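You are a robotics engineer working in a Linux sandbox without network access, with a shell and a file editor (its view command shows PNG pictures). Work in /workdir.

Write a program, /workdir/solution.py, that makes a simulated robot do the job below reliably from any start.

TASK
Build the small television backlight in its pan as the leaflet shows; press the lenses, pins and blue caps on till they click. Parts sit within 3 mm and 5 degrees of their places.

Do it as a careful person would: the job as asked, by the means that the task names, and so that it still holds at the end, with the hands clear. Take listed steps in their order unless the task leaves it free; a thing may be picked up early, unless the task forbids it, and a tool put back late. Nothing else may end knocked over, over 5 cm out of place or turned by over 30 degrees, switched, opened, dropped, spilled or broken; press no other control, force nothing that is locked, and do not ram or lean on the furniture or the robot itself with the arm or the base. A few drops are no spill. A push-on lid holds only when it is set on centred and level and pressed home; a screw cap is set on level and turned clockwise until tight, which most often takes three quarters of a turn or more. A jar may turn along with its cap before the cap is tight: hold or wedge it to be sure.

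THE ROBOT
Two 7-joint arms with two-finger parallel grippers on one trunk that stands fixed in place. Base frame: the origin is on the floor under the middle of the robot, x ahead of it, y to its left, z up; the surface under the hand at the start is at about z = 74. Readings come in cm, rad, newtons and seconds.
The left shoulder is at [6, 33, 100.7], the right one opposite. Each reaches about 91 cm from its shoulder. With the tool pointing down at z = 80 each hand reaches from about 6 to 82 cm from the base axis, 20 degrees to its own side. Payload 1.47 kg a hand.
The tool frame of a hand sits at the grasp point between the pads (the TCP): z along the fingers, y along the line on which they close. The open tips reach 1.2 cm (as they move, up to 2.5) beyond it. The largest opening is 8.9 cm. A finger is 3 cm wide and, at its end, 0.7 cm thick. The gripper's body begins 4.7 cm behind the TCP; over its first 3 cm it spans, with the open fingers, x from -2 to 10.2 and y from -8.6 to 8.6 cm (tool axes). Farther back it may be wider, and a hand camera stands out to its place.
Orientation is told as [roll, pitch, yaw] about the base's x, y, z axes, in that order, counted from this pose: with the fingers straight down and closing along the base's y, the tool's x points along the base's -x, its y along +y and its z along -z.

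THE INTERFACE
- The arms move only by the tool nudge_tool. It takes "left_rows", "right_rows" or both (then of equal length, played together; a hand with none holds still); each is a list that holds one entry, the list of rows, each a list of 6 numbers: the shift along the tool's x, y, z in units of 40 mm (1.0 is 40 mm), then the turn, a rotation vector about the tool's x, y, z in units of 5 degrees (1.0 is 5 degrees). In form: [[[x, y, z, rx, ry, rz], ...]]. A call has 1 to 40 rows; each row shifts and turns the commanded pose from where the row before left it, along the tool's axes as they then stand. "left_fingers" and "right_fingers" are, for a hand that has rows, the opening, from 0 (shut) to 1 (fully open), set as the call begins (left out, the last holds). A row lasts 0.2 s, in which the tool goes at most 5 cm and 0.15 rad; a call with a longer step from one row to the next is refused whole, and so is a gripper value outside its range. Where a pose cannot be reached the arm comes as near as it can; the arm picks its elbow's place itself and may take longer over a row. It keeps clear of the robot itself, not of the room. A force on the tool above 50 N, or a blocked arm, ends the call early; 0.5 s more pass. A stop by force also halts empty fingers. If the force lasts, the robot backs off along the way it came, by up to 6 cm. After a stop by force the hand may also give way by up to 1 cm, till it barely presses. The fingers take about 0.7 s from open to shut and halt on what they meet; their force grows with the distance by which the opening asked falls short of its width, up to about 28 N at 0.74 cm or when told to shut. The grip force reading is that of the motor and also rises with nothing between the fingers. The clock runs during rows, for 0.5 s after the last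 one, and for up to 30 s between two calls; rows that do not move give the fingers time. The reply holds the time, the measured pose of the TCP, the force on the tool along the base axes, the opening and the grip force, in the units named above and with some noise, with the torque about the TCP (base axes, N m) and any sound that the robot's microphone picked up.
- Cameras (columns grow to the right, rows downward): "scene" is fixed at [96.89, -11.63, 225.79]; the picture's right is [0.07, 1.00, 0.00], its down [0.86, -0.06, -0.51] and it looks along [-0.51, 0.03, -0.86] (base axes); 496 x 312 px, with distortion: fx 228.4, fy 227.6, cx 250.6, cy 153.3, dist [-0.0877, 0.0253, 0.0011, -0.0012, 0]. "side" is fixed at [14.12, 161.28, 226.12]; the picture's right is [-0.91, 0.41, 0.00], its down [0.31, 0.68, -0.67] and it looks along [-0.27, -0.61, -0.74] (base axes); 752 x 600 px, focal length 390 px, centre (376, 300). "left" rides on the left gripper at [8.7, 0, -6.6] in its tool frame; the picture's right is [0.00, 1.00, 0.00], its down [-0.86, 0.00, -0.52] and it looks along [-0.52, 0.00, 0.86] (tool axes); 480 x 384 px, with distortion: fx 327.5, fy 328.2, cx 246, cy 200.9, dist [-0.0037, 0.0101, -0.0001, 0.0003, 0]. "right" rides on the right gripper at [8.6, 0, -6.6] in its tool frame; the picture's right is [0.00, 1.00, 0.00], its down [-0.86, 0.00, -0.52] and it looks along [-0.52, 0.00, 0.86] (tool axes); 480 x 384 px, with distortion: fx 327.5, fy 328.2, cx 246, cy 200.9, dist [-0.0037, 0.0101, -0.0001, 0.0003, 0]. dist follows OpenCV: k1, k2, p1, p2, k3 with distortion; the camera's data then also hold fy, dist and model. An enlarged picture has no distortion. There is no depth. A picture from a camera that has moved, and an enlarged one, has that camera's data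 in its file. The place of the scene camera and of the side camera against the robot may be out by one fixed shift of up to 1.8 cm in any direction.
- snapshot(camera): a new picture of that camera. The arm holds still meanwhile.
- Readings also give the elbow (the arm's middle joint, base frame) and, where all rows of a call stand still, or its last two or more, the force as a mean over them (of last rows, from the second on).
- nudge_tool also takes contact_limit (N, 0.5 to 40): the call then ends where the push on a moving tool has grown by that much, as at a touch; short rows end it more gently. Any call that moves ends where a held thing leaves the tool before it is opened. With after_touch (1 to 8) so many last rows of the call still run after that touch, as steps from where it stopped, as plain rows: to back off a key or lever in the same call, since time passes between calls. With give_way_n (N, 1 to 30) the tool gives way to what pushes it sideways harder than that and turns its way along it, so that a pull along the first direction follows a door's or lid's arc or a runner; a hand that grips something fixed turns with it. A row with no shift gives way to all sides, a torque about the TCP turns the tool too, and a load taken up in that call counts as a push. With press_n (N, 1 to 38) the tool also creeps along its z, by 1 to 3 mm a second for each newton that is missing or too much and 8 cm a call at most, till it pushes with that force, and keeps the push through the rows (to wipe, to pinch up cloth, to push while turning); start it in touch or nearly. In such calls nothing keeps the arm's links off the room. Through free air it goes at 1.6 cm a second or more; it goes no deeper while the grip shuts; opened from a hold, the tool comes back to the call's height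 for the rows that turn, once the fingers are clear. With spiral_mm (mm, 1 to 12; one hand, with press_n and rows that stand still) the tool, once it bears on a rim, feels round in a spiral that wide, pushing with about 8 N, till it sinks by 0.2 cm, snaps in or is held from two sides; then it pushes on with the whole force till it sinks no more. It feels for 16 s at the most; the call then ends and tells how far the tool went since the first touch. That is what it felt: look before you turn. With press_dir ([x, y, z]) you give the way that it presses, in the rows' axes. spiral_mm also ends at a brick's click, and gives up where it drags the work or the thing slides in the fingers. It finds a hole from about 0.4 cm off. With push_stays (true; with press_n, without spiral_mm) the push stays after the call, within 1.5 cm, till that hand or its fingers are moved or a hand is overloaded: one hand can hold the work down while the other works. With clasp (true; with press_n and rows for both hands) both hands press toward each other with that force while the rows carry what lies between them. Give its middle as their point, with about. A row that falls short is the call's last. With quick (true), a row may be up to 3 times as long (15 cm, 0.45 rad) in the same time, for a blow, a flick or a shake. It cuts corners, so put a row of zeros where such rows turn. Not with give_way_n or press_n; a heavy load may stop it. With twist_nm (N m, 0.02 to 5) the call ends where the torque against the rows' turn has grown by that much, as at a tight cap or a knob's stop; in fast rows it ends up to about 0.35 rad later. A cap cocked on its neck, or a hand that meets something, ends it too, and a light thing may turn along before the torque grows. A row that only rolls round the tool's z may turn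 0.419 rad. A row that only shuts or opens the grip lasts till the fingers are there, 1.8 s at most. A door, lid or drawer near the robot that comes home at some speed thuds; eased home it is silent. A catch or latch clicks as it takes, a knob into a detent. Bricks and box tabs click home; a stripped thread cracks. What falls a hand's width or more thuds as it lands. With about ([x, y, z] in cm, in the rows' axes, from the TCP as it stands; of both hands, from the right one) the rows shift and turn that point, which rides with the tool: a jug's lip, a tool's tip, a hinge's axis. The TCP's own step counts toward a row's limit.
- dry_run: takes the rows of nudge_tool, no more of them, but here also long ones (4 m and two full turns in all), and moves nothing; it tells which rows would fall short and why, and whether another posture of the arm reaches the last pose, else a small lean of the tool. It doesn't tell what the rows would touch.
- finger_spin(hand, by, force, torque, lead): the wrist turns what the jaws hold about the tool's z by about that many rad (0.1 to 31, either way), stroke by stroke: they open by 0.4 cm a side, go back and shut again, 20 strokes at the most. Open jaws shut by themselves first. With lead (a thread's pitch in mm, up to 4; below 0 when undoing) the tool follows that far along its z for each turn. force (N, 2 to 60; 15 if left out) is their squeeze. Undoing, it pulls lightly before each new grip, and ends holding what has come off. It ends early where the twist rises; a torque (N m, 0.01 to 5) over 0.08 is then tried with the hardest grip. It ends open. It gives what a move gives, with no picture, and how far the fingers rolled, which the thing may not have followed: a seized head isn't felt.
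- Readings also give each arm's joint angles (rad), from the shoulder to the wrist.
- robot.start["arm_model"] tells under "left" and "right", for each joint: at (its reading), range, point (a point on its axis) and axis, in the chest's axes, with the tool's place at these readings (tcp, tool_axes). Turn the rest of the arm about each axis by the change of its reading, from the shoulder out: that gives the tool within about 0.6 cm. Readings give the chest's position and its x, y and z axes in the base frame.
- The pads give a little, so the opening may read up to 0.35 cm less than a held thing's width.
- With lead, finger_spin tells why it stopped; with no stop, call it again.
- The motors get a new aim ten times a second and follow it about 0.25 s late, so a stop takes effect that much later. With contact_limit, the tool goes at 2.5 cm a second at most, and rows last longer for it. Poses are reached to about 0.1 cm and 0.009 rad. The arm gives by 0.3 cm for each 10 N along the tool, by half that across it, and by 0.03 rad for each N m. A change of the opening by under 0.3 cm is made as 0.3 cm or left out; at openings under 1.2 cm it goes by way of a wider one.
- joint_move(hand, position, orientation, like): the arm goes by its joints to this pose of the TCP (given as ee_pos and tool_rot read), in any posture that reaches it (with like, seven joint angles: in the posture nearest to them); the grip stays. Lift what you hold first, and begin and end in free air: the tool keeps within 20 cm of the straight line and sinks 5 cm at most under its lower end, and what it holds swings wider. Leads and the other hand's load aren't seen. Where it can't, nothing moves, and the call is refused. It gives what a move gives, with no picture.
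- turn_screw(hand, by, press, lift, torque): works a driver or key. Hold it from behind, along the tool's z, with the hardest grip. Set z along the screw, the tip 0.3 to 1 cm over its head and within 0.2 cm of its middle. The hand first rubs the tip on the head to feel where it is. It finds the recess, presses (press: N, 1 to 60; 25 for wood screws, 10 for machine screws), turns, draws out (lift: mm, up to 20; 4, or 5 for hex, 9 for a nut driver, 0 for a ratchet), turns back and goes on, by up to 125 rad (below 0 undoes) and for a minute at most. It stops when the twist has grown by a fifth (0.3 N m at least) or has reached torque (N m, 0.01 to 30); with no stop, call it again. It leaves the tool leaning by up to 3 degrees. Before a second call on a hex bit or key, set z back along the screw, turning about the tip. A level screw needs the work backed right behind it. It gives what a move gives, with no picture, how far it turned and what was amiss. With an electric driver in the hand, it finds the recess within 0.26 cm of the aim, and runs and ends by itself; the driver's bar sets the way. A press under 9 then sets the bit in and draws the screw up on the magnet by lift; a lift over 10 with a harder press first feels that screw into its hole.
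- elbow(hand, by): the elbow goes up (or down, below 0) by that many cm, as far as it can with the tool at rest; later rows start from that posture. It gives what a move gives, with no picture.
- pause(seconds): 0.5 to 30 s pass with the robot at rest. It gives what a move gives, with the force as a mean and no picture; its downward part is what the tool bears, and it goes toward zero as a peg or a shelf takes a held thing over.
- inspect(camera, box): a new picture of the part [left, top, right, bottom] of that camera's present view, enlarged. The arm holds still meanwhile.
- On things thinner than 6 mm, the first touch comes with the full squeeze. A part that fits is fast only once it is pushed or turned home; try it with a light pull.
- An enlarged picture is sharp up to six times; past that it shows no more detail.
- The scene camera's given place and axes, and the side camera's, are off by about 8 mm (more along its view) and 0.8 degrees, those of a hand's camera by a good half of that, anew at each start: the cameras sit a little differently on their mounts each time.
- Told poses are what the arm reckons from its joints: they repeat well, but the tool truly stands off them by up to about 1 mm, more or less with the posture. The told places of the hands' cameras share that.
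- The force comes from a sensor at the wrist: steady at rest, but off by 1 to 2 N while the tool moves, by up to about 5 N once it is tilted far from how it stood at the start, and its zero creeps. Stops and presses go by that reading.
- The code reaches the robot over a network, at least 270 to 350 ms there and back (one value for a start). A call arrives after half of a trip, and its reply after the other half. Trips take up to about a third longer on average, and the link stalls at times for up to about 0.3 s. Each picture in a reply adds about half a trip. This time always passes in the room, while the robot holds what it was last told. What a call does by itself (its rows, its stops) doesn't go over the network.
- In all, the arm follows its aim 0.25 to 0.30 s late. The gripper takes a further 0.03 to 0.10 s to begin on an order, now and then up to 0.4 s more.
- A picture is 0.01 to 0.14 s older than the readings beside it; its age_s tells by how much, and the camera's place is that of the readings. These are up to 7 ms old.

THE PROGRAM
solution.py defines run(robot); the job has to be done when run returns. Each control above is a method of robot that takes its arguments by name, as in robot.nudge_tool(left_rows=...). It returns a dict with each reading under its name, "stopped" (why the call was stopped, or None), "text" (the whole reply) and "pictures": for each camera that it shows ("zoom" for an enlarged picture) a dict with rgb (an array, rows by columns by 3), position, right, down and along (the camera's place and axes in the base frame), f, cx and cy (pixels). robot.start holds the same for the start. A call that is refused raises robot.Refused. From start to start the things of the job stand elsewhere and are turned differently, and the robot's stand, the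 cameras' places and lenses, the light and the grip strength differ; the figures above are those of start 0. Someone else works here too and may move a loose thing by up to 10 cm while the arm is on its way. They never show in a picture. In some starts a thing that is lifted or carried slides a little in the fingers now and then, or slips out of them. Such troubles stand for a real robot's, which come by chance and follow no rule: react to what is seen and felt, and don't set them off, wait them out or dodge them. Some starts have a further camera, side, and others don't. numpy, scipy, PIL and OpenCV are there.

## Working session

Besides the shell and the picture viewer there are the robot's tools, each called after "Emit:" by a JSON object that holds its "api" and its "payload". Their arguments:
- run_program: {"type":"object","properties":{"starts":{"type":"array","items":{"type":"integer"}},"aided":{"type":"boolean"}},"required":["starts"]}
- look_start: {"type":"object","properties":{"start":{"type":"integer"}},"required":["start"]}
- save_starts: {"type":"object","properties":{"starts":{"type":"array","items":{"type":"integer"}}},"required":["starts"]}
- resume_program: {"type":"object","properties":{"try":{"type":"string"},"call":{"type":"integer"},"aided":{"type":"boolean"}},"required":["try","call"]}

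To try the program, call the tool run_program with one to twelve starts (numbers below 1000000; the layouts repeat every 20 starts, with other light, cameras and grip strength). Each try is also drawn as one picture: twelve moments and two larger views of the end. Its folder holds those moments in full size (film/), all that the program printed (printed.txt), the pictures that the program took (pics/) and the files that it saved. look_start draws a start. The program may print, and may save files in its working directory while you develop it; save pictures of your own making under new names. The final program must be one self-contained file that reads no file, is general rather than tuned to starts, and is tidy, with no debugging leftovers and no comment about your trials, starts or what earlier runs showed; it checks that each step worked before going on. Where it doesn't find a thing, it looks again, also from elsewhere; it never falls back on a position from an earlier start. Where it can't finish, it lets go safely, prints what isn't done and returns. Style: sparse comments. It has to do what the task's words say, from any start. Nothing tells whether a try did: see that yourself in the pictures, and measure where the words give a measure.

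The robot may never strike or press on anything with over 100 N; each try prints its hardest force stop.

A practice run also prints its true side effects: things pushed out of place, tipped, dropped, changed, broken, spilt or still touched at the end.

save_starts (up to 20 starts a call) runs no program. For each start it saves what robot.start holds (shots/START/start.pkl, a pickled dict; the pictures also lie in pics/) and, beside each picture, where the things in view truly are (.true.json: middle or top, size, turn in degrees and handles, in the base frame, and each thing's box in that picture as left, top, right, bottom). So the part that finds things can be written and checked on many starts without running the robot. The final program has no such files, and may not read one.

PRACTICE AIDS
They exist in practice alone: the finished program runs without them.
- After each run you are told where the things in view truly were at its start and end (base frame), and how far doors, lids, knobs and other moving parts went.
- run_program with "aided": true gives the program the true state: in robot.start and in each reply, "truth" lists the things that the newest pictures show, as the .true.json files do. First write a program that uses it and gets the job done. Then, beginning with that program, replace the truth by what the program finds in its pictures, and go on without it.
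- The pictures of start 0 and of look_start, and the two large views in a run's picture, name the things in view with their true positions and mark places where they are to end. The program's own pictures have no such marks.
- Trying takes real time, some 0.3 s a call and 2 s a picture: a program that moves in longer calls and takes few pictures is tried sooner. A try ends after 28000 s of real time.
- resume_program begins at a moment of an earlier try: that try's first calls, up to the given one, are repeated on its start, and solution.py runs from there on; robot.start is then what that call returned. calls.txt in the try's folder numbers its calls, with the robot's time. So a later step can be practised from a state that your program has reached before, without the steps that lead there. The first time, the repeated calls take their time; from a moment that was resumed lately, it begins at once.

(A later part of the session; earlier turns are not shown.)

```bash
cd /workdir && cat src/30_hand.py
```

```text
OPEN = 8.9


def tip_at(width):
    """How far the fingertips stand beyond the TCP at this opening."""
    return -2.85 + np.sqrt(5.4 ** 2 - (width / 2 - 0.95) ** 2)


def hand_boxes(width):
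    """The hand as boxes (low corner, high corner) in tool axes, the two finger plates first."""
    h, tip = width / 2, tip_at(width)
    halves = [((-1.5, h, tip - 4.0), (1.5, h + 0.76, tip)),
              ((-1.0, h, tip - 4.5), (1.0, h + 1.4, tip - 1.1)),
              ((-1.6, h, tip - 5.5), (1.6, h + 2.4, tip - 3.2)),
              ((-1.8, h, -5.5), (1.8, 5.5 + 0.35 * width, tip - 5.2))]
    boxes = [box for a, b in halves for box in ((a, b), ((a[0], -b[1], a[2]), (b[0], -a[1], b[2])))]
    boxes += [((-2.2, -6.0, -8.0), (2.2, 6.0, -4.7)), ((2.2, -4.6, -10.0), (10.4, 4.6, -4.7)),
              ((-4.0, -5.5, -24.0), (4.0, 5.5, -8.0))]
    return [(np.array(a, float), np.array(b, float)) for a, b in boxes]


@functools.lru_cache(None)
def hand_points(shut, wide):
    """Points on the hand while it closes from wide to shut: those near the fingertips, and the others."""
    boxes = hand_boxes(wide)
    tip = (tip_at(shut) + tip_at(wide)) / 2
    near = np.vstack([box_points(vec(-1.5, shut / 2 + 0.13, tip - 2.5), vec(1.5, wide / 2 + 0.76, tip), 0.22),
                      box_points(boxes[2][0] + (0, 0.76, 1.4), boxes[2][1], 0.3)])
    return np.vstack([near, near * vec(1, -1, 1)]), np.vstack([box_points(a, b, 1.1) for a, b in boxes[4:]])


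def open_fingers():
    h, tip = 4.44, 1.27
    one = np.vstack([line((1.5, h + 0.753, tip - 1.7), (1.5, h + 0.753, tip - 0.4), -1, step=0.16),
                     line((1.4, h + 0.62, tip - 0.12), (1.4, h + 0.28, tip - 0.12), -1, step=0.06),
                     line((0.9, h + 0.046, tip - 0.12), (-0.9, h + 0.046, tip - 0.12), -1, step=0.18),
                     line((-1.45, h - 0.007, tip - 0.7), (-1.45, h - 0.007, tip - 2.8), -1, step=0.2)])
    return Shape(one, one * vec(1, -1, 1, 1, -1, 1, -1, 1, 1, 1))


def attitude(rot):
    """The (az, tilt, roll) that aim turns into these axes."""
    az, tilt, roll = Rotation.from_matrix(rot @ np.diag([1.0, -1.0, -1.0])).as_euler("ZYX", degrees=True)
    return vec(az, -tilt, roll)


class Setback(Exception):
    """A step didn't work; the part is taken up afresh."""


class Cramped(Setback):
    """The fingers can't get at the part as it lies."""


class Lost(Setback):
    """The part has to be looked for."""

    def __init__(self, thing, why):
        super().__init__(why)
        self.thing = thing


class Arm:
    def __init__(self, robot, side):
        self.robot, self.side = robot, side
        self.sign = 1 if side == "left" else -1
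        self.shoulder = vec(*robot.start["chest position"]) + robot.start["arm_model"][side]["point"][0]
        self.clicked = self.dropped = False
        self.read(robot.start)
        self.goal = self.at
        self.asked = OPEN
        self.lens = View(robot.start["pictures"][side])
        self.mount = self.at.inv() @ self.lens.told
        self.fix, self.calibrated = Pose(), False
        self.load = self.hold = self.grasp = self.origin = None

    def read(self, reply):
        value = lambda name: np.array(reply[f"{self.side}_{name}"], float)
        rot = Rotation.from_euler("xyz", value("tool_rot")).as_matrix() @ np.diag([-1.0, 1.0, -1.0])
        self.at = Pose(value("ee_pos"), rot)
        self.width, self.force, self.joints = float(value("grip_width")), value("force"), value("joint angles")
        self.reply = reply
        self.dropped |= "left the tool" in (reply.get("stopped") or "")
        self.clicked |= any(row.startswith("heard") and ("snap" in row or "click" in row) for row in reply["text"].splitlines())

    @property
    def eye(self):
        return self.mount @ self.fix

    def bearing(self, p):
        return heading(p - self.shoulder)

    def posture(self, p, rot):
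        """For many tool poses, with the elbow up: the reach to spare, the wrist's place, its bend and its twist."""
        z, dot = rot[:, :, 2], lambda a, b: np.sum(a * b, axis=1, keepdims=True)
        hub = p - 24.68 * z
        fore = unit(hub - self.shoulder)
        for k in range(3):
            ahead = unit(fore - dot(fore, z) * z)
            d = hub - 7.6 * ahead - self.shoulder
            span = np.sqrt(dot(d, d))
            slack = 64.89 - span[:, 0] if k == 0 else slack
            along = np.clip((span ** 2 + 29.76 ** 2 - 35.12 ** 2) / (2 * span), -29.76, 29.76)
            fore = unit(d - along * d / span - np.sqrt(29.76 ** 2 - along ** 2) * unit(UP - d * d[:, 2:] / span ** 2))
        bend = np.degrees(np.arccos(np.clip(dot(fore, z)[:, 0], -1, 1)))
        twist = np.degrees(np.arctan2(dot(ahead, rot[:, :, 1]), dot(ahead, rot[:, :, 0]))[:, 0])
        return slack, self.shoulder + d, bend, twist

    def strain(self, p, rot):
        """How awkward each of these tool poses is; infinite where the arm can't take it."""
        slack, _, bend, twist = self.posture(p, rot)
        cost = (twist / 110) ** 4 + 0.4 * np.maximum(4 - slack, 0) + 0.08 * np.maximum(22 - bend, 0)
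        return np.where((slack > 0.8) & (np.abs(twist) < 145), cost, np.inf)

    def clearance(self, heights, tool, shut, wide):
        """By how much the hand stands clear above everything at this pose."""
        near, far = hand_points(round(shut, 1), round(wide, 1))
        gap = heights.gap(tool(near))
        if gap < -2.5:
            return gap
        wrist = self.posture(tool.p[None], tool.R[None])[1] + disc(5.0, -5.5)[::151]
        return min(gap, heights.gap(tool(far), True) - 0.3, heights.gap(wrist, True) - 1.0)

    def play(self, poses, width=None, rest=0, **options):
        """Runs the tool through the poses, one a row; returns whether it got to the end."""
        if width is not None:
            self.asked = width
            options[f"{self.side}_fingers"] = float(np.clip(width / OPEN, 0, 1))
        poses = list(poses) + [poses[-1] if poses else self.goal] * rest
        for k in range(0, len(poses), 40):
            rows = []
            for pose in poses[k:k + 40]:
                step = self.goal.inv() @ pose
                rows.append([float(v) for v in np.r_[step.p / 4, np.degrees(rotvec_of(step.R)) / 5]])
                self.goal = pose
            self.read(self.robot.nudge_tool(**{f"{self.side}_rows": [rows]}, **options))
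            if self.reply["stopped"] or "press_n" in options or "out of reach" in self.reply["text"]:
                self.goal = self.at
                return False
        if norm(self.at.p - self.goal.p) > 0.3 and norm(self.force) < 3.5:
            self.goal = self.at
        return True

    def path(self, start, end, step=4.0, pivot=None):
        """Poses from start to end; the pivot (tool axes) goes straight and the wrist turns its safe way round."""
        pivot = vec(0, 0, 2.5) if pivot is None else pivot
        a, b = attitude(start.R), attitude(end.R)
        for angles, pose in ((a, start), (b, end)):
            bearing = self.bearing(pose.p)
            angles[0] = bearing + wrap(angles[0] - bearing)
        p, q = start(pivot), end(pivot)
        n = int(max(1, np.ceil(norm(q - p) / step), np.ceil(np.abs(b - a).sum() / 7.5)))
        rots = [(t, aim(*(a + t * (b - a)))) for t in np.arange(1, n + 1) / n]
        return [Pose(p + t * (q - p) - rot @ pivot, rot) for t, rot in rots]

    def move(self, *poses, step=4.0, pivot=None, **options):
        ends = (self.goal,) + poses
        return self.play([p for a, b in zip(ends, poses) for p in self.path(a, b, step, pivot)], **options)

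    def settle(self, pose, points, tolerance):
        """Takes out what the arm falls short of the pose by, as felt at these points of the tool."""
        point = points.mean(0)
        for gain in (0.9, 0.7, 0.5, 0.5):
            miss, twist = pose(point) - self.at(point), rotvec_of(pose.R @ self.at.R.T)
            misses = np.abs(pose(points) - self.at(points)).max(0)
            if norm(miss) > 1.0 or norm(misses[:2]) < tolerance and misses[2] < 0.15:
                break
            rot = turn(gain * twist) @ self.goal.R
            self.play([Pose(self.goal(point) + gain * miss - rot @ point, rot)])

    def lower(self, depth, step, limit, sway=0.0):
        """Goes down, circling by the sway, till the depth or a touch; returns whether it touched."""
        n = max(1, int(np.ceil(depth / step)))
        start = self.goal
        rows = [start.shifted(rot_z(50 * k) @ EX * sway * min(1, k / 3, (n - k) / 3) - depth * k / n * UP) for k in range(1, n + 1)]
        return not self.play(rows, contact_limit=limit)

    @property
    def down(self):
        """The way to push for an upright force; its slant makes up for the one at which the arm gives."""
        return unit(-UP - 0.36 * unit(flat(self.at.p - self.shoulder)))

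    def press(self, force, rows, poses=(), **options):
        self.play(poses, rest=rows, press_n=force, press_dir=(self.down @ self.goal.R).tolist(), **options)

    def rise(self, height, step=1.0):
        self.move(self.goal.shifted(height * UP), step=step)

    def grip(self, width):
        self.play([], width=width, rest=3 + int(abs(width - self.width) / 2.5))

    def take(self, thing, grasp):
        self.load, self.hold, self.grasp = thing, self.at.inv() @ thing.pose, grasp
        self.origin, self.held_width, self.dropped = self.at, self.width, False

    def release(self, spare):
        self.load = None
        self.grip(self.width + spare)

    def check_load(self):
        if self.load and (self.dropped or self.width < min(self.held_width, self.grasp.width) - 0.45):
            thing, self.load = self.load, None
            thing.pose = self.at @ self.hold
            raise Lost(thing, "it slipped out of the fingers")

    def is_at(self, pose):
        return norm(self.at.p - pose.p) < 0.7 and norm(rotvec_of(self.at.R @ pose.R.T)) < 0.05

    def unwind(self, pose):
        """Goes to the pose by the joints, with the elbow up and the wrist untwisted."""
        bearing = self.bearing(pose.p)
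        twist = wrap(attitude(pose.R)[0] - bearing)
        like = [-self.sign * np.radians(bearing), 0.2, 0.0, 2.0, 0.0, 0.8, self.sign * np.radians(twist)]
        rpy = Rotation.from_matrix(pose.R @ np.diag([-1.0, 1.0, -1.0])).as_euler("xyz")
        self.read(self.robot.joint_move(hand=self.side, position=pose.p.tolist(), orientation=rpy.tolist(),
                                        like=[float(v) for v in like]))
        self.goal = self.at

    def picture(self, points=None, margin=0.0):
        """A new view, enlarged about the points if there are any."""
        if points is None:
            pic = self.robot.snapshot(camera=self.side)["pictures"][self.side]
        else:
            lens = self.lens
            q = (self.at @ self.eye).inv()(np.reshape(points, (-1, 3)))
            uv, pad = lens.pixels(q), margin * lens.f[0] / max(q[:, 2].min(), 5)
            size = lens.size * np.clip(np.max((np.ptp(uv, axis=0) + 2 * pad) / lens.size), 1 / 6, 1)
            low = np.clip((uv.min(0) + uv.max(0) - size) / 2, 0, lens.size - size)
            box = [int(round(v)) for v in (*low, *(low + size))]
            pic = self.robot.inspect(camera=self.side, box=box)["pictures"]["zoom"]
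        view = View(pic, self.fix)
        view.tool = view.told @ self.mount.inv()
        self.mask(view)
        return view

    def mask(self, view):
        view.hidden[:] = 0
        for low, high in hand_boxes(self.width)[:8]:
            view.cover((view.pose @ self.eye.inv())(box_points(low - 0.02, high + 0.02, 9.0)))

    def calibrate(self, views):
        """Finds how the camera truly sits from the outline of the open fingers in these views."""
        fingers = open_fingers()
        for view in views:
            view.hidden[:] = 0
        scene = lambda x: [(v, (self.mount @ Pose().stepped(x)).inv(), fingers) for v in views[:4]]
        x, traces, _ = align(scene, [0.35, 0.35, 0.7, 0.008, 0.008, 0.008], (1.8, 0.4, 0.15, 0.1), 3000)
        score = support(traces)[0]
        if score > 0.55:
            self.fix, self.calibrated = Pose().stepped(x), True
        for view in views:
            view.pose = view.told @ self.fix
            self.mask(view)

    def facing(self, point, az, tilt, distance, low=0.0):
        """The tool pose from which the camera sees the point at this distance, low degrees under its middle."""
        rot = aim(az, tilt)
        ray = self.eye.R @ vec(0, np.sin(np.radians(low)), np.cos(np.radians(low)))
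        return Pose(point - rot @ (self.eye.p + distance * ray), rot)
```

```bash
cd /workdir && cat src/34_grasps.py src/40_moves.py
```

```text
class Grasp:
    """A way to hold a thing: the tool's pose in the thing's axes, the opening on it and the opening before.

    The fingers may stop short by give; those of a thin grasp bear on the ground as they close."""

    def __init__(self, cost, pose, width, spare=0.7, give=0.0, use="fit", thin=False):
        self.cost, self.pose, self.width, self.wide = cost, pose, width, width + spare
        self.give, self.use, self.thin = give, use, thin


def pinch(rot, grip, avoid, edge=0, margin=0.1):
    """The pose of the fingertips whose pads best cover grip and keep off avoid; edge moves them to one side."""
    middle = grip.mean(0)
    grip, avoid = (grip - middle) @ rot, (avoid - middle) @ rot
    x = np.arange(-3.0, 3.0, 0.04)[:, None]
    tip = np.where(np.abs(avoid[:, 0] - x) < 1.5 + margin, avoid[:, 2] - margin, 9.0).min(1)
    tip = np.minimum(tip, grip[:, 2].max() + 0.7)
    depth = np.minimum(1.5 - np.abs(grip[:, 0] - x), tip[:, None] - grip[:, 2])
    cover = np.clip(depth, -0.05, 0.4).mean(1)
    k = np.argmax(cover - (0.5 if edge else 0.002) * np.abs(x[:, 0] - edge))
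    return Pose(middle + rot @ vec(x[k, 0], 0, tip[k]), rot), cover[k]


def behind_tips(pose, width):
    return pose.shifted(-tip_at(width) * pose.axis)


def by_corner(point, rot, tilt, width):
    """The tool pose that has the lowest corner of the fingertips at the point."""
    return Pose(point - rot @ vec(-1.5 * np.sign(tilt), 0, tip_at(width)), rot)


def strip_grasps():
    """Askew, the fingers only hold a strip that has air under it."""
    for end, tilt, skew, u in itertools.product((0, 180), (29, 22, 15, 37, 45, 54, -15, -28), (0, -13, 13, -26, 26),
                                                np.arange(-4.2, 4.9, 1.0)):
        pose = by_corner(rot_z(end) @ vec(u, 0, -0.55 if skew else -0.2), aim(end + skew, tilt), tilt, 1.8)
        cost = abs(tilt - 29) / 14 + abs(skew) / 6 + ((u + 2.2) / 2.0) ** 2 * (1 if u < -2 else 0.5)
        width = 1.8 / np.cos(np.radians(skew)) + 1.5 * np.sin(np.radians(abs(skew)))
        for spare in (0.9, 0.45):
            yield Grasp(cost + 0.6 / spare, pose, 1.8, width - 1.8 + spare, 0.1 if skew else 0.33, thin=not skew)


def frame_grasps():
    """The best ones have a corner hole right under the camera."""
    places = [(u, -6.6, 0) for u in (0, -2.5, 2.5, -4.5, 4.5, -7, 7)] + [(10.6, v, 90) for v in (0, -2.5, 2.5)]
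    for half, (u, v, way), end, tilt, roll in itertools.product((0, 180), places, (0, 180), (0, 12, 25, 38), (0, -12, 12)):
        pose = by_corner(vec(u, v, 0.2), aim(way + end, tilt, roll), tilt, 1.6)
        pose = pose.shifted(-1.3 * np.sign(tilt) * flat(pose.R[:, 0]))
        ahead = (6.6 if way else 10.6) - (v if way else u) * (-1 if end else 1)
        cost = tilt / 25 + abs(roll) / 3 + way / 30 + min(abs(ahead - 6.1) / 1.5, 3)
        yield Grasp(cost, lying(0, 0, 0, half) @ pose, 1.6, 1.2, 0.1)


def diffuser_grasps():
    tab = np.array([(u, 0, 0.1) for u in np.arange(11.7, 13.3, 0.2)])
    avoid = np.array([(11.5, 0, z) for z in np.arange(-2, 0.3, 0.1)] + [(u, 0, -1.2) for u in np.arange(8, 18, 0.1)])
    for half, end, tilt, roll in itertools.product((0, 180), (0, 180), (0, 15, 30, 42), (0, -10, 10, -20, 20)):
        pose = pinch(aim(end, tilt, roll), tab, avoid)[0]
        yield Grasp(tilt / 25 + abs(roll) / 3 + end / 360, lying(0, 0, 0, half) @ behind_tips(pose, 2.4), 2.4, 1.2)
    for half, end, tilt, skew in itertools.product((0, 180), (0, 180), (30, 45), (-30, -15, 15, 30)):
        pose = by_corner(vec(12.6, 0, -0.5), aim(end + skew, tilt), tilt, 2.4)
        yield Grasp(abs(skew) / 5, lying(0, 0, 0, half) @ pose, 2.4, 1.6, use="shift")
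    for half in (0, 180):
        yield Grasp(8, lying(0, 0, 0, half) @ by_corner(vec(11.6, 0, -0.2), aim(0, 8), 8, 2.4), 2.4, 1.2, 0.33, thin=True)


def reflector_grasps():
    places = [(u, -5.85, 0) for u in (0, -2, 2, -4, 4, -6, 6)] + [(9.85, v, 90) for v in (0, -2, 2)]
    for half, (u, v, way), end, tilt in itertools.product((0, 180), places, (0, 180), (0, 15, 30, 42)):
        wall = Pose((u, v, 1.78), rot_z(way) @ rot_x(26))
        pose = wall @ by_corner(vec(0, 0, -0.7 - tilt / 60), aim(end, tilt), tilt, 0.5)
        yield Grasp(tilt / 12 + (np.hypot(u, v) - 5.85) / 3, lying(0, 0, 0, half) @ pose, 0.1, 1.3)


# For each round kind: the stretches (from, to, radius) by which it can be gripped, the best first, and the
# height that the pads must stay above when it goes in, and by how much they may stop short.
WAISTS = {LENS: ([(0.1, 0.58, 0.88)], 0.02, 0.38), CAP: ([(0.15, 1.05, 0.65)], 0.15, 0.6),
          PIN: ([(0.4, 1.05, 0.42), (0.02, 0.11, 0.7), (-0.35, -0.1, 0.2)], 0.13, 0.25)}
# The leans at which it rests, each with the leans from which it settles there.
RESTS = {LENS: [(0, 0, 45), (90, 80, 97), (180, 140, 180)], CAP: [(0, 0, 33), (90, 60, 122), (180, 147, 180)],
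         PIN: [(38.5, 32, 46), (106, 62, 150), (180, 151, 180)]}
STROKES = {LENS: 74, CAP: 66, PIN: 66}


def ground_line(kind, rot, down):
    """Points along the plane on which the turned part would stand if this way were down."""
    reach = np.max(kind.solid[::7] @ rot.T @ down)
    return reach * down + np.outer(np.arange(-5, 5, 0.05), np.cross(EY, down))


@functools.lru_cache(None)
def round_pinch(kind, lean, tilt, skew, waist, use, edge):
    """A tool pose in the axes of a part that leans toward the camera's side, and how well the pads cover it."""
    low, high, radius = WAISTS[kind][0][waist]
    rot, tool = rot_z(skew) @ rot_y(lean), aim(0, tilt)
    points = kind.solid[np.hypot(kind.solid[:, 0], kind.solid[:, 1]) > radius + 0.1] @ rot.T
    avoid = [points[np.abs(points[:, 1]) > radius - 0.05], ground_line(kind, rot, -UP)]
    if use == "fit":
        avoid.append(rot @ (WAISTS[kind][1] * UP) + np.outer(np.arange(-5, 5, 0.05), rot[:, 0]))
    elif use == "turn":
        avoid.append(ground_line(kind, rot, rot_y(STROKES[kind] - tilt) @ -UP))
    pose, cover = pinch(tool, np.outer(np.linspace(low, high, 7), rot[:, 2]), np.vstack(avoid), edge)
    return Pose(rot=rot.T) @ behind_tips(pose, 2 * radius), cover


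def round_grasps(kind, pose):
    lean = round(angle(pose.axis, UP))
    level = min(lean, 180 - lean) < 12
    lean = 180 * (lean > 90) if level else lean
    turns = [(az, 1) for az in range(0, 360, 12)] if level else [(heading(pose.axis), 1), (heading(pose.axis), -1)]
    for (az, side), tilt, skew, waist in itertools.product(turns, (25, 15, 32, 39, 46, 54, 7, 0, -10), (0,) if level else (0, -15, 15, -30, 30),
                                                           range(len(WAISTS[kind][0]))):
        stance = rot_z(az) @ rot_y(lean) @ rot_z(90 - 90 * side)
        use, cost = "shift", abs(tilt - 25) / 25
        if waist == 0 and not skew and -8 <= tilt + side * lean <= 50:
            use, cost = "fit", abs(tilt - 25) / 40 + abs(tilt + side * lean - 25) / 25
        elif side > 0 and abs(skew) < 20 and (waist == 0 or lean > 150):
            ends = [rest for rest, _, high in RESTS[kind] if lean - (STROKES[kind] - tilt) <= high and rest < lean - 25]
            use, cost = ("turn", abs(tilt) / 25) if ends else (use, cost)
        for edge in (0, -1.1, 1.1):
            tool, cover = round_pinch(kind, side * lean, tilt, skew, waist, use, edge)
            ways = [(1.0, 0), (0.5, 0)] + [(1.0, -14), (1.0, 14)] * (use == "shift" and not edge)
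            for spare, roll in ways if cover > 0.08 else ():
                rolled = tool @ Pose((0, 0, 2.5), rot_x(roll)) @ Pose((0, 0, -2.5))
                yield Grasp(cost + 6 * (0.4 - cover) + abs(skew) / 8 + abs(roll) / 5 + waist + 0.7 / spare + abs(edge),
                            Pose(rot=pose.R.T @ stance) @ rolled, 2 * WAISTS[kind][0][waist][2], spare + abs(skew) / 25,
                            WAISTS[kind][2], use)


@functools.lru_cache(None)
def fixed_grasps(kind):
    return list({STRIP: strip_grasps, FRAME: frame_grasps, DIFFUSER: diffuser_grasps, REFLECTOR: reflector_grasps}[kind]())


def stack(poses):
    return np.array([p.p for p in poses]), np.array([p.R for p in poses])


# For each kind: its seats in the pan, how far above its seat it first meets anything, how far above it may
# be let go, and how far the fingers open to let go.
SEATS = {STRIP: ([lying(u, 0, BED, 90) for u in BEDS], 0.6, 0.15, 0.8),
         LENS: ([lying(u, v, BED + 0.16) for u, v in LEDS], 0.2, 0.1, 0.8),
         REFLECTOR: ([lying(0, 0, BED + 0.16)], 1.9, 1.8, 0.9),
         PIN: ([lying(u, v, SOCKET + 0.01) for u, v in SOCKETS], 0.55, 0.1, 0.8),
         DIFFUSER: ([lying(0, 0, RIM)], POST_TOP - RIM, 0.1, 0.8),
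         FRAME: ([lying(0, 0, RIM + 0.2)], POST_TOP - RIM - 0.2, 0.2, 0.8),
         CAP: ([lying(u, v, RIM + 1.1) for u, v in POSTS], POST_TOP - RIM - 1.1, 0.1, 0.8)}


def plan_seat(arm, heights, pan, kind, hold, width, seats):
    """The easiest (cost, seat, turn about it) for a part that sits at hold in the tool's axes, or None."""
    turns = range(0, 360, 12) if kind.round else (0, 180)
    options = [(seat, yaw) for seat in seats for yaw in turns]
    back = hold.inv()
    p, rot = stack([pan @ seat @ lying(0, 0, 0, yaw) for seat, yaw in options])
    p, rot = p + rot @ back.p, rot @ back.R
    costs = arm.strain(p, rot) + np.where((rot[:, 2, 2] < -0.55) & (rot[:, 2, 0] > -0.5), 0, np.inf)
    for k in np.argsort(costs)[:40]:
        if np.isfinite(costs[k]):
            gap = arm.clearance(heights, Pose(p[k], rot[k]), width, width + SEATS[kind][3])
            if gap > -SEATS[kind][2]:
                return costs[k] - 2 * min(gap, 0), *options[k]
    return None


def plan_pick(arms, heights, thing, pan, seats, present=None):
    """The easiest (cost, arm, grasp) for the thing, or None; present is an (arm, tool pose) to keep near to.

    Without seats the thing is only to be moved."""
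    kind = thing.kind
    grasps = list(round_grasps(kind, thing.pose)) if kind.round else fixed_grasps(kind)
    under = thing.pose(kind.underside)
    if not grasps or kind is STRIP and np.mean(heights.at(under) > under[:, 2] + 0.65) > 0.2:
        return None
    p, rot = stack([g.pose for g in grasps])
    p, rot = thing.pose(p), thing.pose.R @ rot
    detour = {"fit": 0.0, "turn": 8.0, "shift": 16.0} if seats else {"fit": 0.0, "turn": 0.0, "shift": 2.0}
    own = np.array([g.cost + detour[g.use] for g in grasps])
    own[(rot[:, 2, 2] > -0.55) | (rot[:, 2, 0] < -0.4)] = np.inf
    unlike = lambda tool: np.linalg.norm(p - tool.p, axis=1) + 3 * np.linalg.norm(rot - tool.R, axis=(1, 2))
    for tool in thing.missed:
        own += 5 * np.exp(-unlike(tool) / 2.5)
    best, onward = None, {}
    for arm in arms:
        costs = own + arm.strain(p, rot)
        if present:
            costs += 0.3 * np.minimum(unlike(present[1]), 4) if arm is present[0] else 1.5
        for k in np.argsort(costs)[:4000]:
            if costs[k] >= (best[0] if best else np.inf):
                break
            grasp, tool = grasps[k], Pose(p[k], rot[k])
            gap = arm.clearance(heights, tool, grasp.width, grasp.wide)
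            if gap < -grasp.give:
                continue
            cost = costs[k] - 6 * min(gap, 0) - 40 * min(gap + 0.22, 0)
            if grasp.use == "fit" and seats:
                key = (arm.side, *np.round(rot[k, 2], 2)) if kind.round else (arm.side, *np.round(grasp.pose.p, 2))
                if key not in onward:
                    onward[key] = plan_seat(arm, heights, pan, kind, grasp.pose.inv(), grasp.width, seats)
                cost += onward[key][0] if onward[key] else detour["shift"]
            if not best or cost < best[0]:
                best = cost, arm, grasp
    return best


def plan_rest(arm, helper, bench, spared):
    """The tool pose at which to set the load down, well away from the spared things and handy for the helper."""
    kind, hold, heights = arm.load.kind, arm.hold, bench.heights(arm.load)
    small = kind.round or kind is STRIP
    taken = (heights.z > bench.table + 0.01) | swell((Heights(bench.level, spared).z > bench.table).astype(np.uint8), 2.5 if small else 0.5)
    top = bench.top if small else swell(bench.top, 2.0)
    room = cv2.distanceTransform(top & (1 - taken), cv2.DIST_L2, 5) * CELL
    spots = grid(1.5, 0.0).reshape(-1, 3)
    spots = spots[(room[cells(spots)] > 2.0) & (np.linalg.norm(spots - flat(helper.shoulder), axis=1) < 76)]
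    _, tilt, roll = attitude(arm.origin.R if kind.round else hold.R.T)
    stances = [(0.0, tilt, roll)]
    if arm.grasp.use == "turn":
        lean = lambda t: angle(aim(0, t) @ hold.axis, UP)
        stances = [(0.1 * abs(lean(t) - rest), t, 0) for t in range(30, STROKES[kind] + 5, 2) for rest, low, high in RESTS[kind]
                   if low <= lean(t) <= high and rest < lean(tilt) - 25] + [(20.0, tilt, roll)]
    rots = [(cost, aim(az, t, r)) for cost, t, r in stances for az in range(0, 360, 15)]
    away = np.degrees(np.arctan2(*(spots - helper.shoulder)[:, 1::-1].T))
    far = np.linalg.norm(spots - flat(helper.shoulder), axis=1)
    handy = 0.3 * np.maximum(np.abs(far - 56) - 7, 0) + 0.02 * np.linalg.norm(spots - flat(arm.goal.p), axis=1)
    p, rot, costs = [], [], []
    for cost, r in rots:
        part = Pose(r @ hold.p, r @ hold.R)
        points = part(kind.solid[::len(kind.solid) // (40 if kind.round else 300) + 1]) - flat(part(kind.middle))
        least = room[cells(spots[:, None] + points)].min(1)
        own = cost + handy + np.where(least > 0.4, 0.8 * np.maximum(3.5 - least, 0) ** 2, np.inf)
        if kind.round and 20 < angle(part.axis, UP) < 160:
            own += 0.06 * np.maximum(np.abs(wrap(heading(part.axis) - away)) - 80, 0)
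        p.append(spots - flat(part(kind.middle)) + (bench.table - part(kind.underside)[:, 2].min()) * UP)
        rot.append(np.broadcast_to(r, (len(spots), 3, 3)))
        costs.append(own)
    p, rot, costs = np.vstack(p), np.vstack(rot), np.concatenate(costs)
    costs += arm.strain(p, rot)
    for k in np.argsort(costs)[:3000]:
        if np.isfinite(costs[k]) and arm.clearance(heights, Pose(p[k], rot[k]), arm.width, arm.width + 1.2) > (-0.35 if kind.round else -0.7):
            return Pose(p[k], rot[k])
    return arm.origin


def sweep(middle, shift, spin):
    """The steps of a shift along the bench with a spin about the middle."""
    count = int(norm(shift) / 0.4 + abs(spin) / 4)
    return [lying(*(middle + t * shift), t * spin) @ Pose(-middle) for t in np.arange(1, count + 1) / count]


def plan_slide(arms, heights, thing, steps, spin):
    """An (arm, tool pose, opening) with which the fingertips can take the thing through the steps, or None."""
    pose, middle, width = thing.pose, thing.middle, 7.6 if spin else 0.0
    if thing.kind is STRIP:
        points = [pose((u, 0, 0.16)) for u in ((0,) if spin else (0, -1.2, 1.2, -4, 4))]
    else:
        points = [vec(*middle[:2], pose(thing.kind.underside)[:, 2].max() - 0.3 * (thing.kind is PIN))]
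    turns = (-90, 90) if spin else (0, -35, 35, -70, 70, -100, 100)
    for point, tilt, turned, arm in itertools.product(points, (20, 12, 32, -12, 39, 46), turns, arms):
        tool = by_corner(point, aim(turned + (pose.yaw if spin else arm.bearing(middle)), tilt), tilt, width)
        way = [tool] + [step @ tool for step in steps[::-3]]
        if arm.strain(*stack(way)).max() < 2 and all(arm.clearance(heights, p, width, width) > 0.05 for p in way):
            return arm, tool, width
    return None


def plan_drag(arms, bench, thing, seats):
    """The drag (cost, steps, arm, tool pose, opening) to where the thing is the easiest to take, or None."""
    kind, pose, heights, top = thing.kind, thing.pose, bench.heights(thing), bench.top
    if kind is STRIP:
        under = pose(slab(4.9, 0.7, 0.0)[::23])
        moves = [(d, 0) for d in (2.5, 4, 7, 11, 16)] + [(d, spin) for d in (2, 4, 7) for spin in (-25, 25, -40, 40, -60, 60)]
    else:
        under, moves = pose(kind.middle + 0.8 * (kind.underside - kind.middle)), [(1.2, 0), (2.4, 0), (4, 0)]
    efforts = sorted((0.4 * distance + 4 / distance + abs(spin) / 12, distance, spin) for distance, spin in moves)
    best = None
    for (effort, distance, spin), way in itertools.product(efforts, range(0, 360, 30)):
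        if best and effort + 2 > best[0] or distance * abs(np.sin(np.radians(way))) > 7.1:
            continue
        steps = sweep(thing.middle, rot_z(pose.yaw + way) @ EX * distance, spin)
        trail = np.array([step(under) for step in steps])
        ground = heights.at(trail)
        ceiling = np.minimum(np.minimum.accumulate(ground), under[:, 2] + 0.1) + 0.12
        base, there = ground[-1].max(), steps[-1] @ pose
        if np.all(ground[1:] < ceiling[1:]) and top[cells(trail)].all() and np.mean(ground[-1] > base - 0.15) > 0.8:
            there = resting(kind, there.R, there(kind.middle), base) if kind.round else lying(*there.p[:2], base, there.yaw)
            plan = plan_pick(arms, heights, Thing(kind, there), bench.pan.pose, seats)
            cost = effort + (plan[0] if plan else 60)
            slide = (not best or cost < best[0]) and plan_slide(arms, heights, thing, steps, spin)
            best = (cost, steps, *slide) if slide else best
    return best
SWEEPS = [[(76, 30), (50, 30), (50, 6), (76, 6), (76, -12), (50, -12), (50, -34), (76, -34), (76, -56), (50, -56)],
          [(82, 42), (62, 42), (44, 42), (44, 18), (63, 18), (84, 18), (83, -3), (63, -3), (44, -3), (44, -24),
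           (63, -24), (84, -24), (84, -45), (63, -45), (44, -45), (55, -66), (76, -66)]]


class Crew:
    """The two arms over the bench: getting about and looking."""

    def __init__(self, robot):
        self.robot = robot
        self.arms = [Arm(robot, "left"), Arm(robot, "right")]
        self.bench = Bench(74.0)
        self.busy = None

    def nearest(self, point):
        return min(self.arms, key=lambda arm: norm(flat(point - arm.shoulder)))

    def rest_pose(self, arm):
        return Pose((55, 58 * arm.sign, self.bench.table + 21), aim(20 * arm.sign, 15))

    def park(self):
        arm, self.busy = self.busy, None
        if arm and not self.cross(arm, self.rest_pose(arm)):
            self.untangle(arm)

    def untangle(self, arm):
        """Brings the joints back to the middle of their range, by way of a pose with the upper arm upright."""
        rest = self.rest_pose(arm)
        self.cross(arm, rest.shifted(vec(-6, -3 * arm.sign, 1)), margin=4.0)
        arm.rise(max(0.0, self.bench.table + 18 - arm.goal.p[2]), 2.0)
        try:
            arm.unwind(rest)
        except self.robot.Refused:
            print(f"the {arm.side} arm keeps its posture")

    def cross(self, arm, goal, width=None, margin=1.6):
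        """Takes the hand and its load up, across and down, clear of everything; returns whether it got there."""
        heights = self.bench.heights(arm.load)
        wide = max(arm.width, width or 0)
        near, far = hand_points(round(wide, 1), round(wide, 1))
        gaps = []
        for pose in [arm.goal] + arm.path(arm.goal, goal, 2.0):
            gaps += [heights.gap(pose(near[::3]), True), heights.gap(pose(far), True)]
            if arm.load:
                gaps.append(heights.gap((pose @ arm.hold)(arm.load.kind.underside), True))
        lift = max(0.0, margin - min(gaps)) * UP
        start = arm.goal.shifted(lift)
        if wide > arm.width + 3 and gaps[0] < 4:
            arm.move(start.shifted(2 * UP), step=2.0)
        rise = arm.path(arm.goal, start, 1.5) + [start] if start.p[2] > arm.goal.p[2] + 0.2 else []
        arm.play(rise + arm.path(start, goal.shifted(lift), 3.0 if arm.load else 4.5), width=width)
        arm.check_load()
        if norm(flat(arm.at.p - goal.p)) > 1.5 or norm(rotvec_of(arm.at.R @ goal.R.T)) > 0.15:
            return False
        if norm(arm.goal.p - goal.p) > 0.01:
            arm.move(goal, step=1.5)
            arm.check_load()
        return arm.is_at(goal)

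    def travel(self, arm, goal, width=None):
        if self.busy is not arm:
            self.park()
        self.busy = arm
        if goal.p[2] < self.bench.table + 15 and (abs(arm.joints[2]) > 1.9 or abs(arm.joints[4]) > 2.4) and not arm.load:
            print("      untangle", arm.joints)  # DEV
            self.untangle(arm)
        if not self.cross(arm, goal, width):
            print("      fell short", arm.at.p - goal.p, arm.joints)  # DEV
            self.untangle(arm)
            if not self.cross(arm, goal, width, 2.5):
                raise Setback("the arm can't get there")

    def overview(self, places, distance=32):
        """A view from above of each place."""
        views = {arm: [] for arm in self.arms}
        for x, y in places:
            point = vec(x, y, self.bench.table)
            arm = self.nearest(point)
            tries = [arm.facing(point, az, tilt, distance) for az, tilt in ((0, 31), (arm.bearing(point), 38), (arm.bearing(point), 50))]
            pose = next((p for p, cost in zip(tries, arm.strain(*stack(tries))) if cost < 1.5), tries[-1])
            if self.busy is not arm:
                self.park()
            self.busy = arm
            if not self.cross(arm, pose, OPEN) and norm(arm.at.p - pose.p) > 5:
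                self.untangle(arm)
                self.cross(arm, pose, OPEN)
            views[arm].append(arm.picture())
        for arm, own in views.items():
            if own and not arm.calibrated:
                arm.calibrate(own)
        return [view for own in views.values() for view in own]

    def survey(self):
        for arm in self.arms:
            arm.unwind(Pose((44, 47 * arm.sign, self.bench.table + 24), aim(0, 25)))
        bench, views = self.bench, []
        for sweep in SWEEPS:
            views += self.overview(sweep)
            for kind in COUNTS:
                if kind is LENS:
                    bench.chart(views)
                bench.find(views, kind)
            if not any(bench.missing(kind) for kind in (PAN, STRIP, REFLECTOR, DIFFUSER, FRAME)):
                break
        bench.chart(views)

    def search(self, kind, about=None):
        """Looks for parts of this kind, first about a point and then all over the bench; returns whether any turned up."""
        bench, views, known = self.bench, [], len(self.bench.all(kind))
        nearby = [] if about is None else [[(np.clip(about[0] + dx, 44, 84), about[1] + dy) for dx, dy in ((-4, 5), (5, 0), (-4, -5))]]
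        for sweep in nearby + SWEEPS:
            fresh = self.overview(sweep, 32 if len(sweep) > 3 or not kind.round else 25)
            views = fresh if len(views) < 5 else views + fresh
            bench.find(views, kind, True, about)
            print("   search", kind.name, [(t.pose.p.round(1), round(t.pose.score, 2)) for t in bench.all(kind)[known:]])  # DEV
            if len(bench.all(kind)) > known:
                bench.chart(fresh)
                return True
        return False
```

```bash
cd /workdir && cat src/42_measure.py; cat dev/p_dev.py
```

```text
def has_hole(views, pose):
    """Whether the end of a cap that shows best is its open one, and which end that is (0 or 1)."""
    ends = [(view, end) for view in views for end in (0, 1)]
    view, end = max(ends, key=lambda e: (2 * e[1] - 1) * pose.axis @ unit(e[0].pose.p - pose.p))
    inner, outer = [tint([view], pose(ring(0, 0, 1.19 * end, r)[:, :3]), vec(0.2, 0.4, 0.4)) for r in (0.17, 0.48)]
    return np.nanmedian(outer) - np.nanmean(inner) > 0.15, end


def remeasure(thing, heights):
    """The thing's pose in its close views, or None if it isn't where it was."""
    kind, views, pose = thing.kind, thing.views, thing.pose
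    if kind.round:
        return remeasure_round(views, kind, pose, heights)
    if kind is STRIP:
        return remeasure_strip(views, pose, heights)
    found = fit(views, kind.shape, pose, (0.5, 0.5, 0.1, 0.5, 0.5, 2), (1.0, 0.4, 0.15, 0.1))
    print("      large", round(found.score, 2), found.p, angle(found.axis, UP))  # DEV
    found = levelled(views, kind, kind.shape, found, heights)
    return found if found.score > 0.45 else None


def remeasure_round(views, kind, pose, heights):
    if len(views) == 1 and kind is LENS:
        found = fit(views, kind.shape, lying(*pose.p[:2], heights.at(pose.p)), (0.3, 0.3, 0.02, 0, 0, 0), (0.5, 0.2, 0.1))
        return found if found.score > 0.3 and overlap(views, kind, found) > 0.5 else None
    base = float(np.median(heights.at(pose(kind.solid[::9]))))
    found = fit_round(views, kind, pose(exposed(kind, pose.R).middle), base, pose)
    lean = min(RESTS[kind], key=lambda rest: abs(rest[0] - angle(found.axis, UP)))[0]
    rested = resting(kind, rot_z(heading(found.axis)) @ rot_y(lean), found(kind.middle), base)
    rested = fit(views, exposed(kind, rested.R).shape, rested, (0.1, 0.1, 0.04, 0, 0, 5), (0.2, 0.1), 120)
    rested.score = np.sqrt(rested.score * overlap(views, kind, rested))
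    print("      round", round(found.score, 2), round(angle(found.axis, UP)), round(rested.score, 2), found(kind.middle), rested(kind.middle))  # DEV
    found = rested if rested.score > found.score - 0.04 else found
    if found.score < (0.64 if kind is LENS else 0.5):
        return None
    if kind is CAP:
        hole, end = has_hole(views, found)
        if hole == bool(end):
            return found @ Pose(1.19 * UP, rot_x(180))
    return found


def remeasure_strip(views, pose, heights):
    for view in views:
        view.hidden |= heights.shade(view, pose(STRIP.hull)[:, 2].max() + 0.2)
    starts = [pose] + [Pose(pose.p + dz * UP, aim_strip(pose) @ rot_x(roll)) for dz in (-0.6, 0, 0.6) for roll in (-25, 0, 25)]
    starts += [pose @ Pose(u * EX) for u in (-1.2, 1.2)]
    fits = [fit(views, STRIP_ON_ANY_GROUND, start, (0.3, 0.3, 0.3, 7, 7, 2), (0.6, 0.3, 0.15, 0.08), 300) for start in starts]
    found = max(fits, key=lambda f: f.score + 0.1 * lit(views, f))
    print("      strip", round(found.score, 2), lit(views, found), found.p, angle(found.axis, UP))  # DEV
    found = levelled(views, STRIP, STRIP_ON_ANY_GROUND, found, heights)
    return found if found.score > (0.72, 0.5, 0.35)[lit(views, found)] else None


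def levelled(views, kind, shape, pose, heights):
    """The pose lying level on what is under it, if that suits the views about as well."""
    bases = set(np.percentile(heights.at(pose(kind.underside)), (20, 60, 94), method="nearest"))
    fits = [fit(views, shape, lying(*pose.p[:2], z, pose.yaw), (0.2, 0.2, 0, 0, 0, 1), (0.5, 0.2, 0.08), 300)
            for z in bases if abs(z - pose.p[2]) < 0.7]
    best = max(fits, key=lambda f: f.score, default=pose)
    print("      level", round(best.score, 2), best.p)  # DEV
    return best if best.score > pose.score - 0.08 else pose


def aim_strip(pose):
    """The strip's axes without its roll about its length."""
    along = pose.R[:, 0]
    return rot_z(heading(along)) @ rot_y(angle(along, UP) - 90)


def landmarks(bench):
    """The edges by which the pan is placed, as far as it is built."""
    fitted = lambda kind: [t for t in bench.all(kind) if t.seat is not None]
    if fitted(FRAME):
        return Shape(moved(FRAME.shape.rows, fitted(FRAME)[0].seat))
    if fitted(DIFFUSER):
        return Shape(moved(DIFFUSER.shape.rows, fitted(DIFFUSER)[0].seat))
    if fitted(REFLECTOR):
        return Shape(loop(oblong(11.27, 7.27), RIM), *[ring(u, v, SOCKET, 0.21, -1, 16) for u, v in SOCKETS])
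    covered = [t.seat.p[0] for t in fitted(STRIP)]
    return Shape(RIM_EDGES, BED_EDGES[[all(abs(u - c) > 1.2 for c in covered) for u in BED_EDGES[:, 0]]])


def moved(rows, pose):
    return np.c_[pose(rows[:, :3]), rows[:, 3:6] @ pose.R.T, rows[:, 6], rows[:, 7:] @ pose.R.T]


def shroud(view, kind, pose):
    """Leaves out of the view what the part hides."""
    bars = [((-11.4, v - 0.8), (11.4, v + 0.8)) for v in (-6.6, 6.6)] + [((u - 0.8, -7.4), (u + 0.8, 7.4)) for u in (-10.6, 10.6)]
    plates = [((-11.1, -7.1), (11.1, 7.1)), ((-13.3, -1.2), (13.3, 1.2))]
    low, high = kind.hull.min(0), kind.hull.max(0)
    for a, b in {FRAME: bars, DIFFUSER: plates}.get(kind, [(low[:2], high[:2])]):
        points = pose(box_points(vec(*a, low[2]), vec(*b, high[2]), 1.0))
        ahead = points[(points - view.pose.p) @ view.pose.axis > 1.0]
        if len(ahead):
            view.cover(ahead)


def measure_hold(view, kind, hold):
    """How the part sits in the hand: as it was taken, unless another pose suits the view clearly better."""
    wide = {LENS: (0.3, 0.04, 0.05, 0, 0, 0), STRIP: (0.4, 0.15, 0.4, 4, 8, 3)}.get(kind, (0.3, 0.04, 0.3, 1, 10, 1) if kind.round else (0.4, 0.3, 0.3, 3, 3, 2))
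    held = STRIP_ON_ANY_GROUND if kind is STRIP else kind.shape
    if kind in (LENS, CAP):
        held = Shape(held.edges((view.tool @ hold).inv()(view.pose.p)))
    loose = fit([view], held, hold, wide, (0.7, 0.35, 0.15, 0.07), axes=view.tool)
    level = Pose(view.tool.p)
    start = level.inv() @ view.tool @ hold
    firm = fit([view], held, start, (0.1, 0.1, 0, 0, 0, 0 if kind.round else 1), (0.3, 0.15, 0.07), axes=level)
    print("      hold firm %.2f" % firm.score, firm.p - start.p, round(wrap(firm.yaw - start.yaw), 2), "loose %.2f" % loose.score, view.tool.R @ (loose.p - hold.p), np.degrees(rotvec_of(loose.R @ hold.R.T)))  # DEV
    return loose if loose.score > firm.score + 0.09 else view.tool.inv() @ level @ firm


def measure_pan(views, bench, turning=1.0):
    leeway = (0.3, 0.3, 0.05, 0.1 * turning, 0.1 * turning, turning)
    return fit(views, landmarks(bench), bench.pan.pose, leeway, (0.9, 0.4, 0.2, 0.1))


def measure_seat(view, bench, kind, seat):
    """The seat as placed by what lies right at it."""
    if kind is LENS:
        strip = min((t.seat for t in bench.all(STRIP)), key=lambda s: norm(s.p - (bench.pan.pose.inv() @ seat).p))
        marks = moved(STRIP.shape.rows, seat.inv() @ bench.pan.pose @ strip)
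        marks = np.vstack([marks[np.abs(marks[:, 1]) < 3], ring(0, 0, 0.1, 0.245, 0, 30)])
    elif kind is PIN:
        marks = ring(0, 0, 0, 0.21, -1, 24)
    else:
        return seat
    found = fit([view], Shape(marks), seat, (0.08, 0.08, 0, 0, 0, 0), (0.25, 0.1))
    print("      seat %.2f" % found.score, found.p - seat.p)  # DEV
    return found if found.score > 0.4 else seat
import pickle, os, time, traceback
np.set_printoptions(precision=2, suppress=True, linewidth=200)
PATIENCE, MINUTES = 6, 38
KINDS = {k.name: k for k in list(COUNTS) + [BLOCK]}


class Proxy:
    def __init__(self, robot):
        self._r, self.n, self.start, self.Refused, self.k, self.cams = robot, 0, robot.start, robot.Refused, 0, []

    def __getattr__(self, name):
        def call(**kw):
            self.n += 1
            self.t0 = self.__dict__.get("t0", time.time())
            if time.time() - self.t0 > 60 * MINUTES or self.n > self.__dict__.get("n0", 0) + 1100:
                raise SystemError("dev time cap")
            r = getattr(self._r, name)(**kw)
            if name in ("snapshot", "inspect"):
                self.k += 1
                print(f"         (pic {self.k} call {self.n})")
            else:
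                more = [l for l in r["text"].splitlines() if not l.startswith(("left_", "right_", "chest ", "time:", "stops so far")) and "joints allow" not in l and "changed by as much" not in l and l.strip()]
                if more:
                    print(f"         ({name} {self.n}: {more})"[:400])
            return r
        return call


P2 = lambda p: None if p is None else (p.p, p.R)
Q2 = lambda t: None if t is None else Pose(*t)


def checkpoint(self):
    b = self.bench
    if any(a.load for a in self.arms):
        return
    state = dict(n=self.robot.n, things=[(t.kind.name, P2(t.pose), P2(t.seat), t.tries, [P2(m) for m in t.missed]) for t in b.things],
                 maps=(b.table, b.bare, b.covered, b.ground.astype(np.float16)), busy=self.busy and self.busy.side, start=self.start0,
                 arms=[(P2(a.fix), P2(a.goal), P2(a.at), a.width, a.asked, a.joints) for a in self.arms])
    import gzip
    pickle.dump(state, gzip.open(f"state_{self.robot.n}.pkl", "wb", 1))
    self.idle = getattr(self, "idle", 0) + 1 if getattr(self, "done", -1) == sum(t.seat is not None for t in b.things) else 0
    self.done = sum(t.seat is not None for t in b.things)
    if self.idle >= PATIENCE:
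        raise SystemError("dev abort")
    print(f"## checkpoint {self.robot.n} t {max(a.reply.get('time', 0) for a in self.arms):.0f} done {self.done}")


Job.checkpoint = checkpoint
_picture = Arm.picture


def picture(self, *a, **k):
    v = _picture(self, *a, **k)
    self.robot.cams.append((self.robot.k, self.side, P2(v.pose), P2(v.tool), v.f, v.c, v.dist, self.width))
    pickle.dump(self.robot.cams, open("cams.pkl", "wb"))
    return v


Arm.picture = picture
_play, DROPS = Arm.play, {}


def play(self, poses, width=None, rest=0, **options):
    poses = list(poses)
    rng = DROPS.setdefault("rng", np.random.default_rng(int(1e4 * abs(self.shoulder.sum() + self.mount.p.sum())) + self.robot.n))
    if self.load and len(poses) > 3 and not options and DROPS.get(self.load.kind.name, 0) > 0 and rng.random() < DROPS.get("p", 0.4):
        DROPS[self.load.kind.name] -= 1
        _play(self, poses[:rng.integers(len(poses) // 2, len(poses) + 1)])
        print("   DEV DROP at", self.at(self.hold.p))
        _play(self, [], width=self.width + 1.2, rest=3)
        _play(self, [], width=0, rest=3)
        self.dropped = True
        return False
    return _play(self, poses, width, rest, **options)


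Arm.play = play


def restore(robot, path):
    import gzip
    s = pickle.load(gzip.open(path, "rb"))
    robot.start, robot.n, robot.n0 = s["start"], s["n"], s["n"]
    job = Job(robot)
    b = job.bench
    b.table, b.bare, b.covered, ground = s["maps"]
    b.level[:] = b.table
    b.ground = np.where(ground > b.table + 0.2, ground, b.table).astype(np.float32)
    for name, pose, seat, tries, missed in s["things"]:
        t = Thing(KINDS[name], Q2(pose))
        t.seat, t.tries, t.missed = Q2(seat), tries, [Q2(m) for m in missed]
        b.things.append(t)
    for a, (fix, goal, at, a.width, a.asked, a.joints) in zip(job.arms, s["arms"]):
        a.fix, a.goal, a.at, a.calibrated = Q2(fix), Q2(goal), Q2(at), True
        if a.side == s["busy"]:
            job.busy = a
    job.start0 = s["start"]
    return job


def run(robot):
    robot = Proxy(robot)
    if RESUME:
        job = restore(robot, RESUME)
    else:
        job = Job(robot)
        job.start0 = {k: v for k, v in robot.start.items() if k != "truth"}
        job.start0["pictures"] = {k: robot.start["pictures"][k] for k in ("left", "right")}
        job.survey()
        print([(t.kind.name, t.pose.p.round(1).tolist()) for t in job.bench.things if t.kind in (STRIP, PIN, CAP)], {k.name: job.bench.missing(k) for k in COUNTS if job.bench.missing(k)})
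        job.checkpoint()
    try:
        for kind in STEPS:
            if kind.name in ONLY or not ONLY:
                if kind is DIFFUSER and job.free_seats(kind):
                    job.clear_rim()
                if not job.install(kind):
                    break
        job.park()
    except SystemError as e:
        print(e)
    except Exception:
        print(traceback.format_exc())
    print("\n" * 3 + " " * 2600 + "END", {k.name: len(job.free_seats(k)) for k in STEPS if job.free_seats(k)})
```

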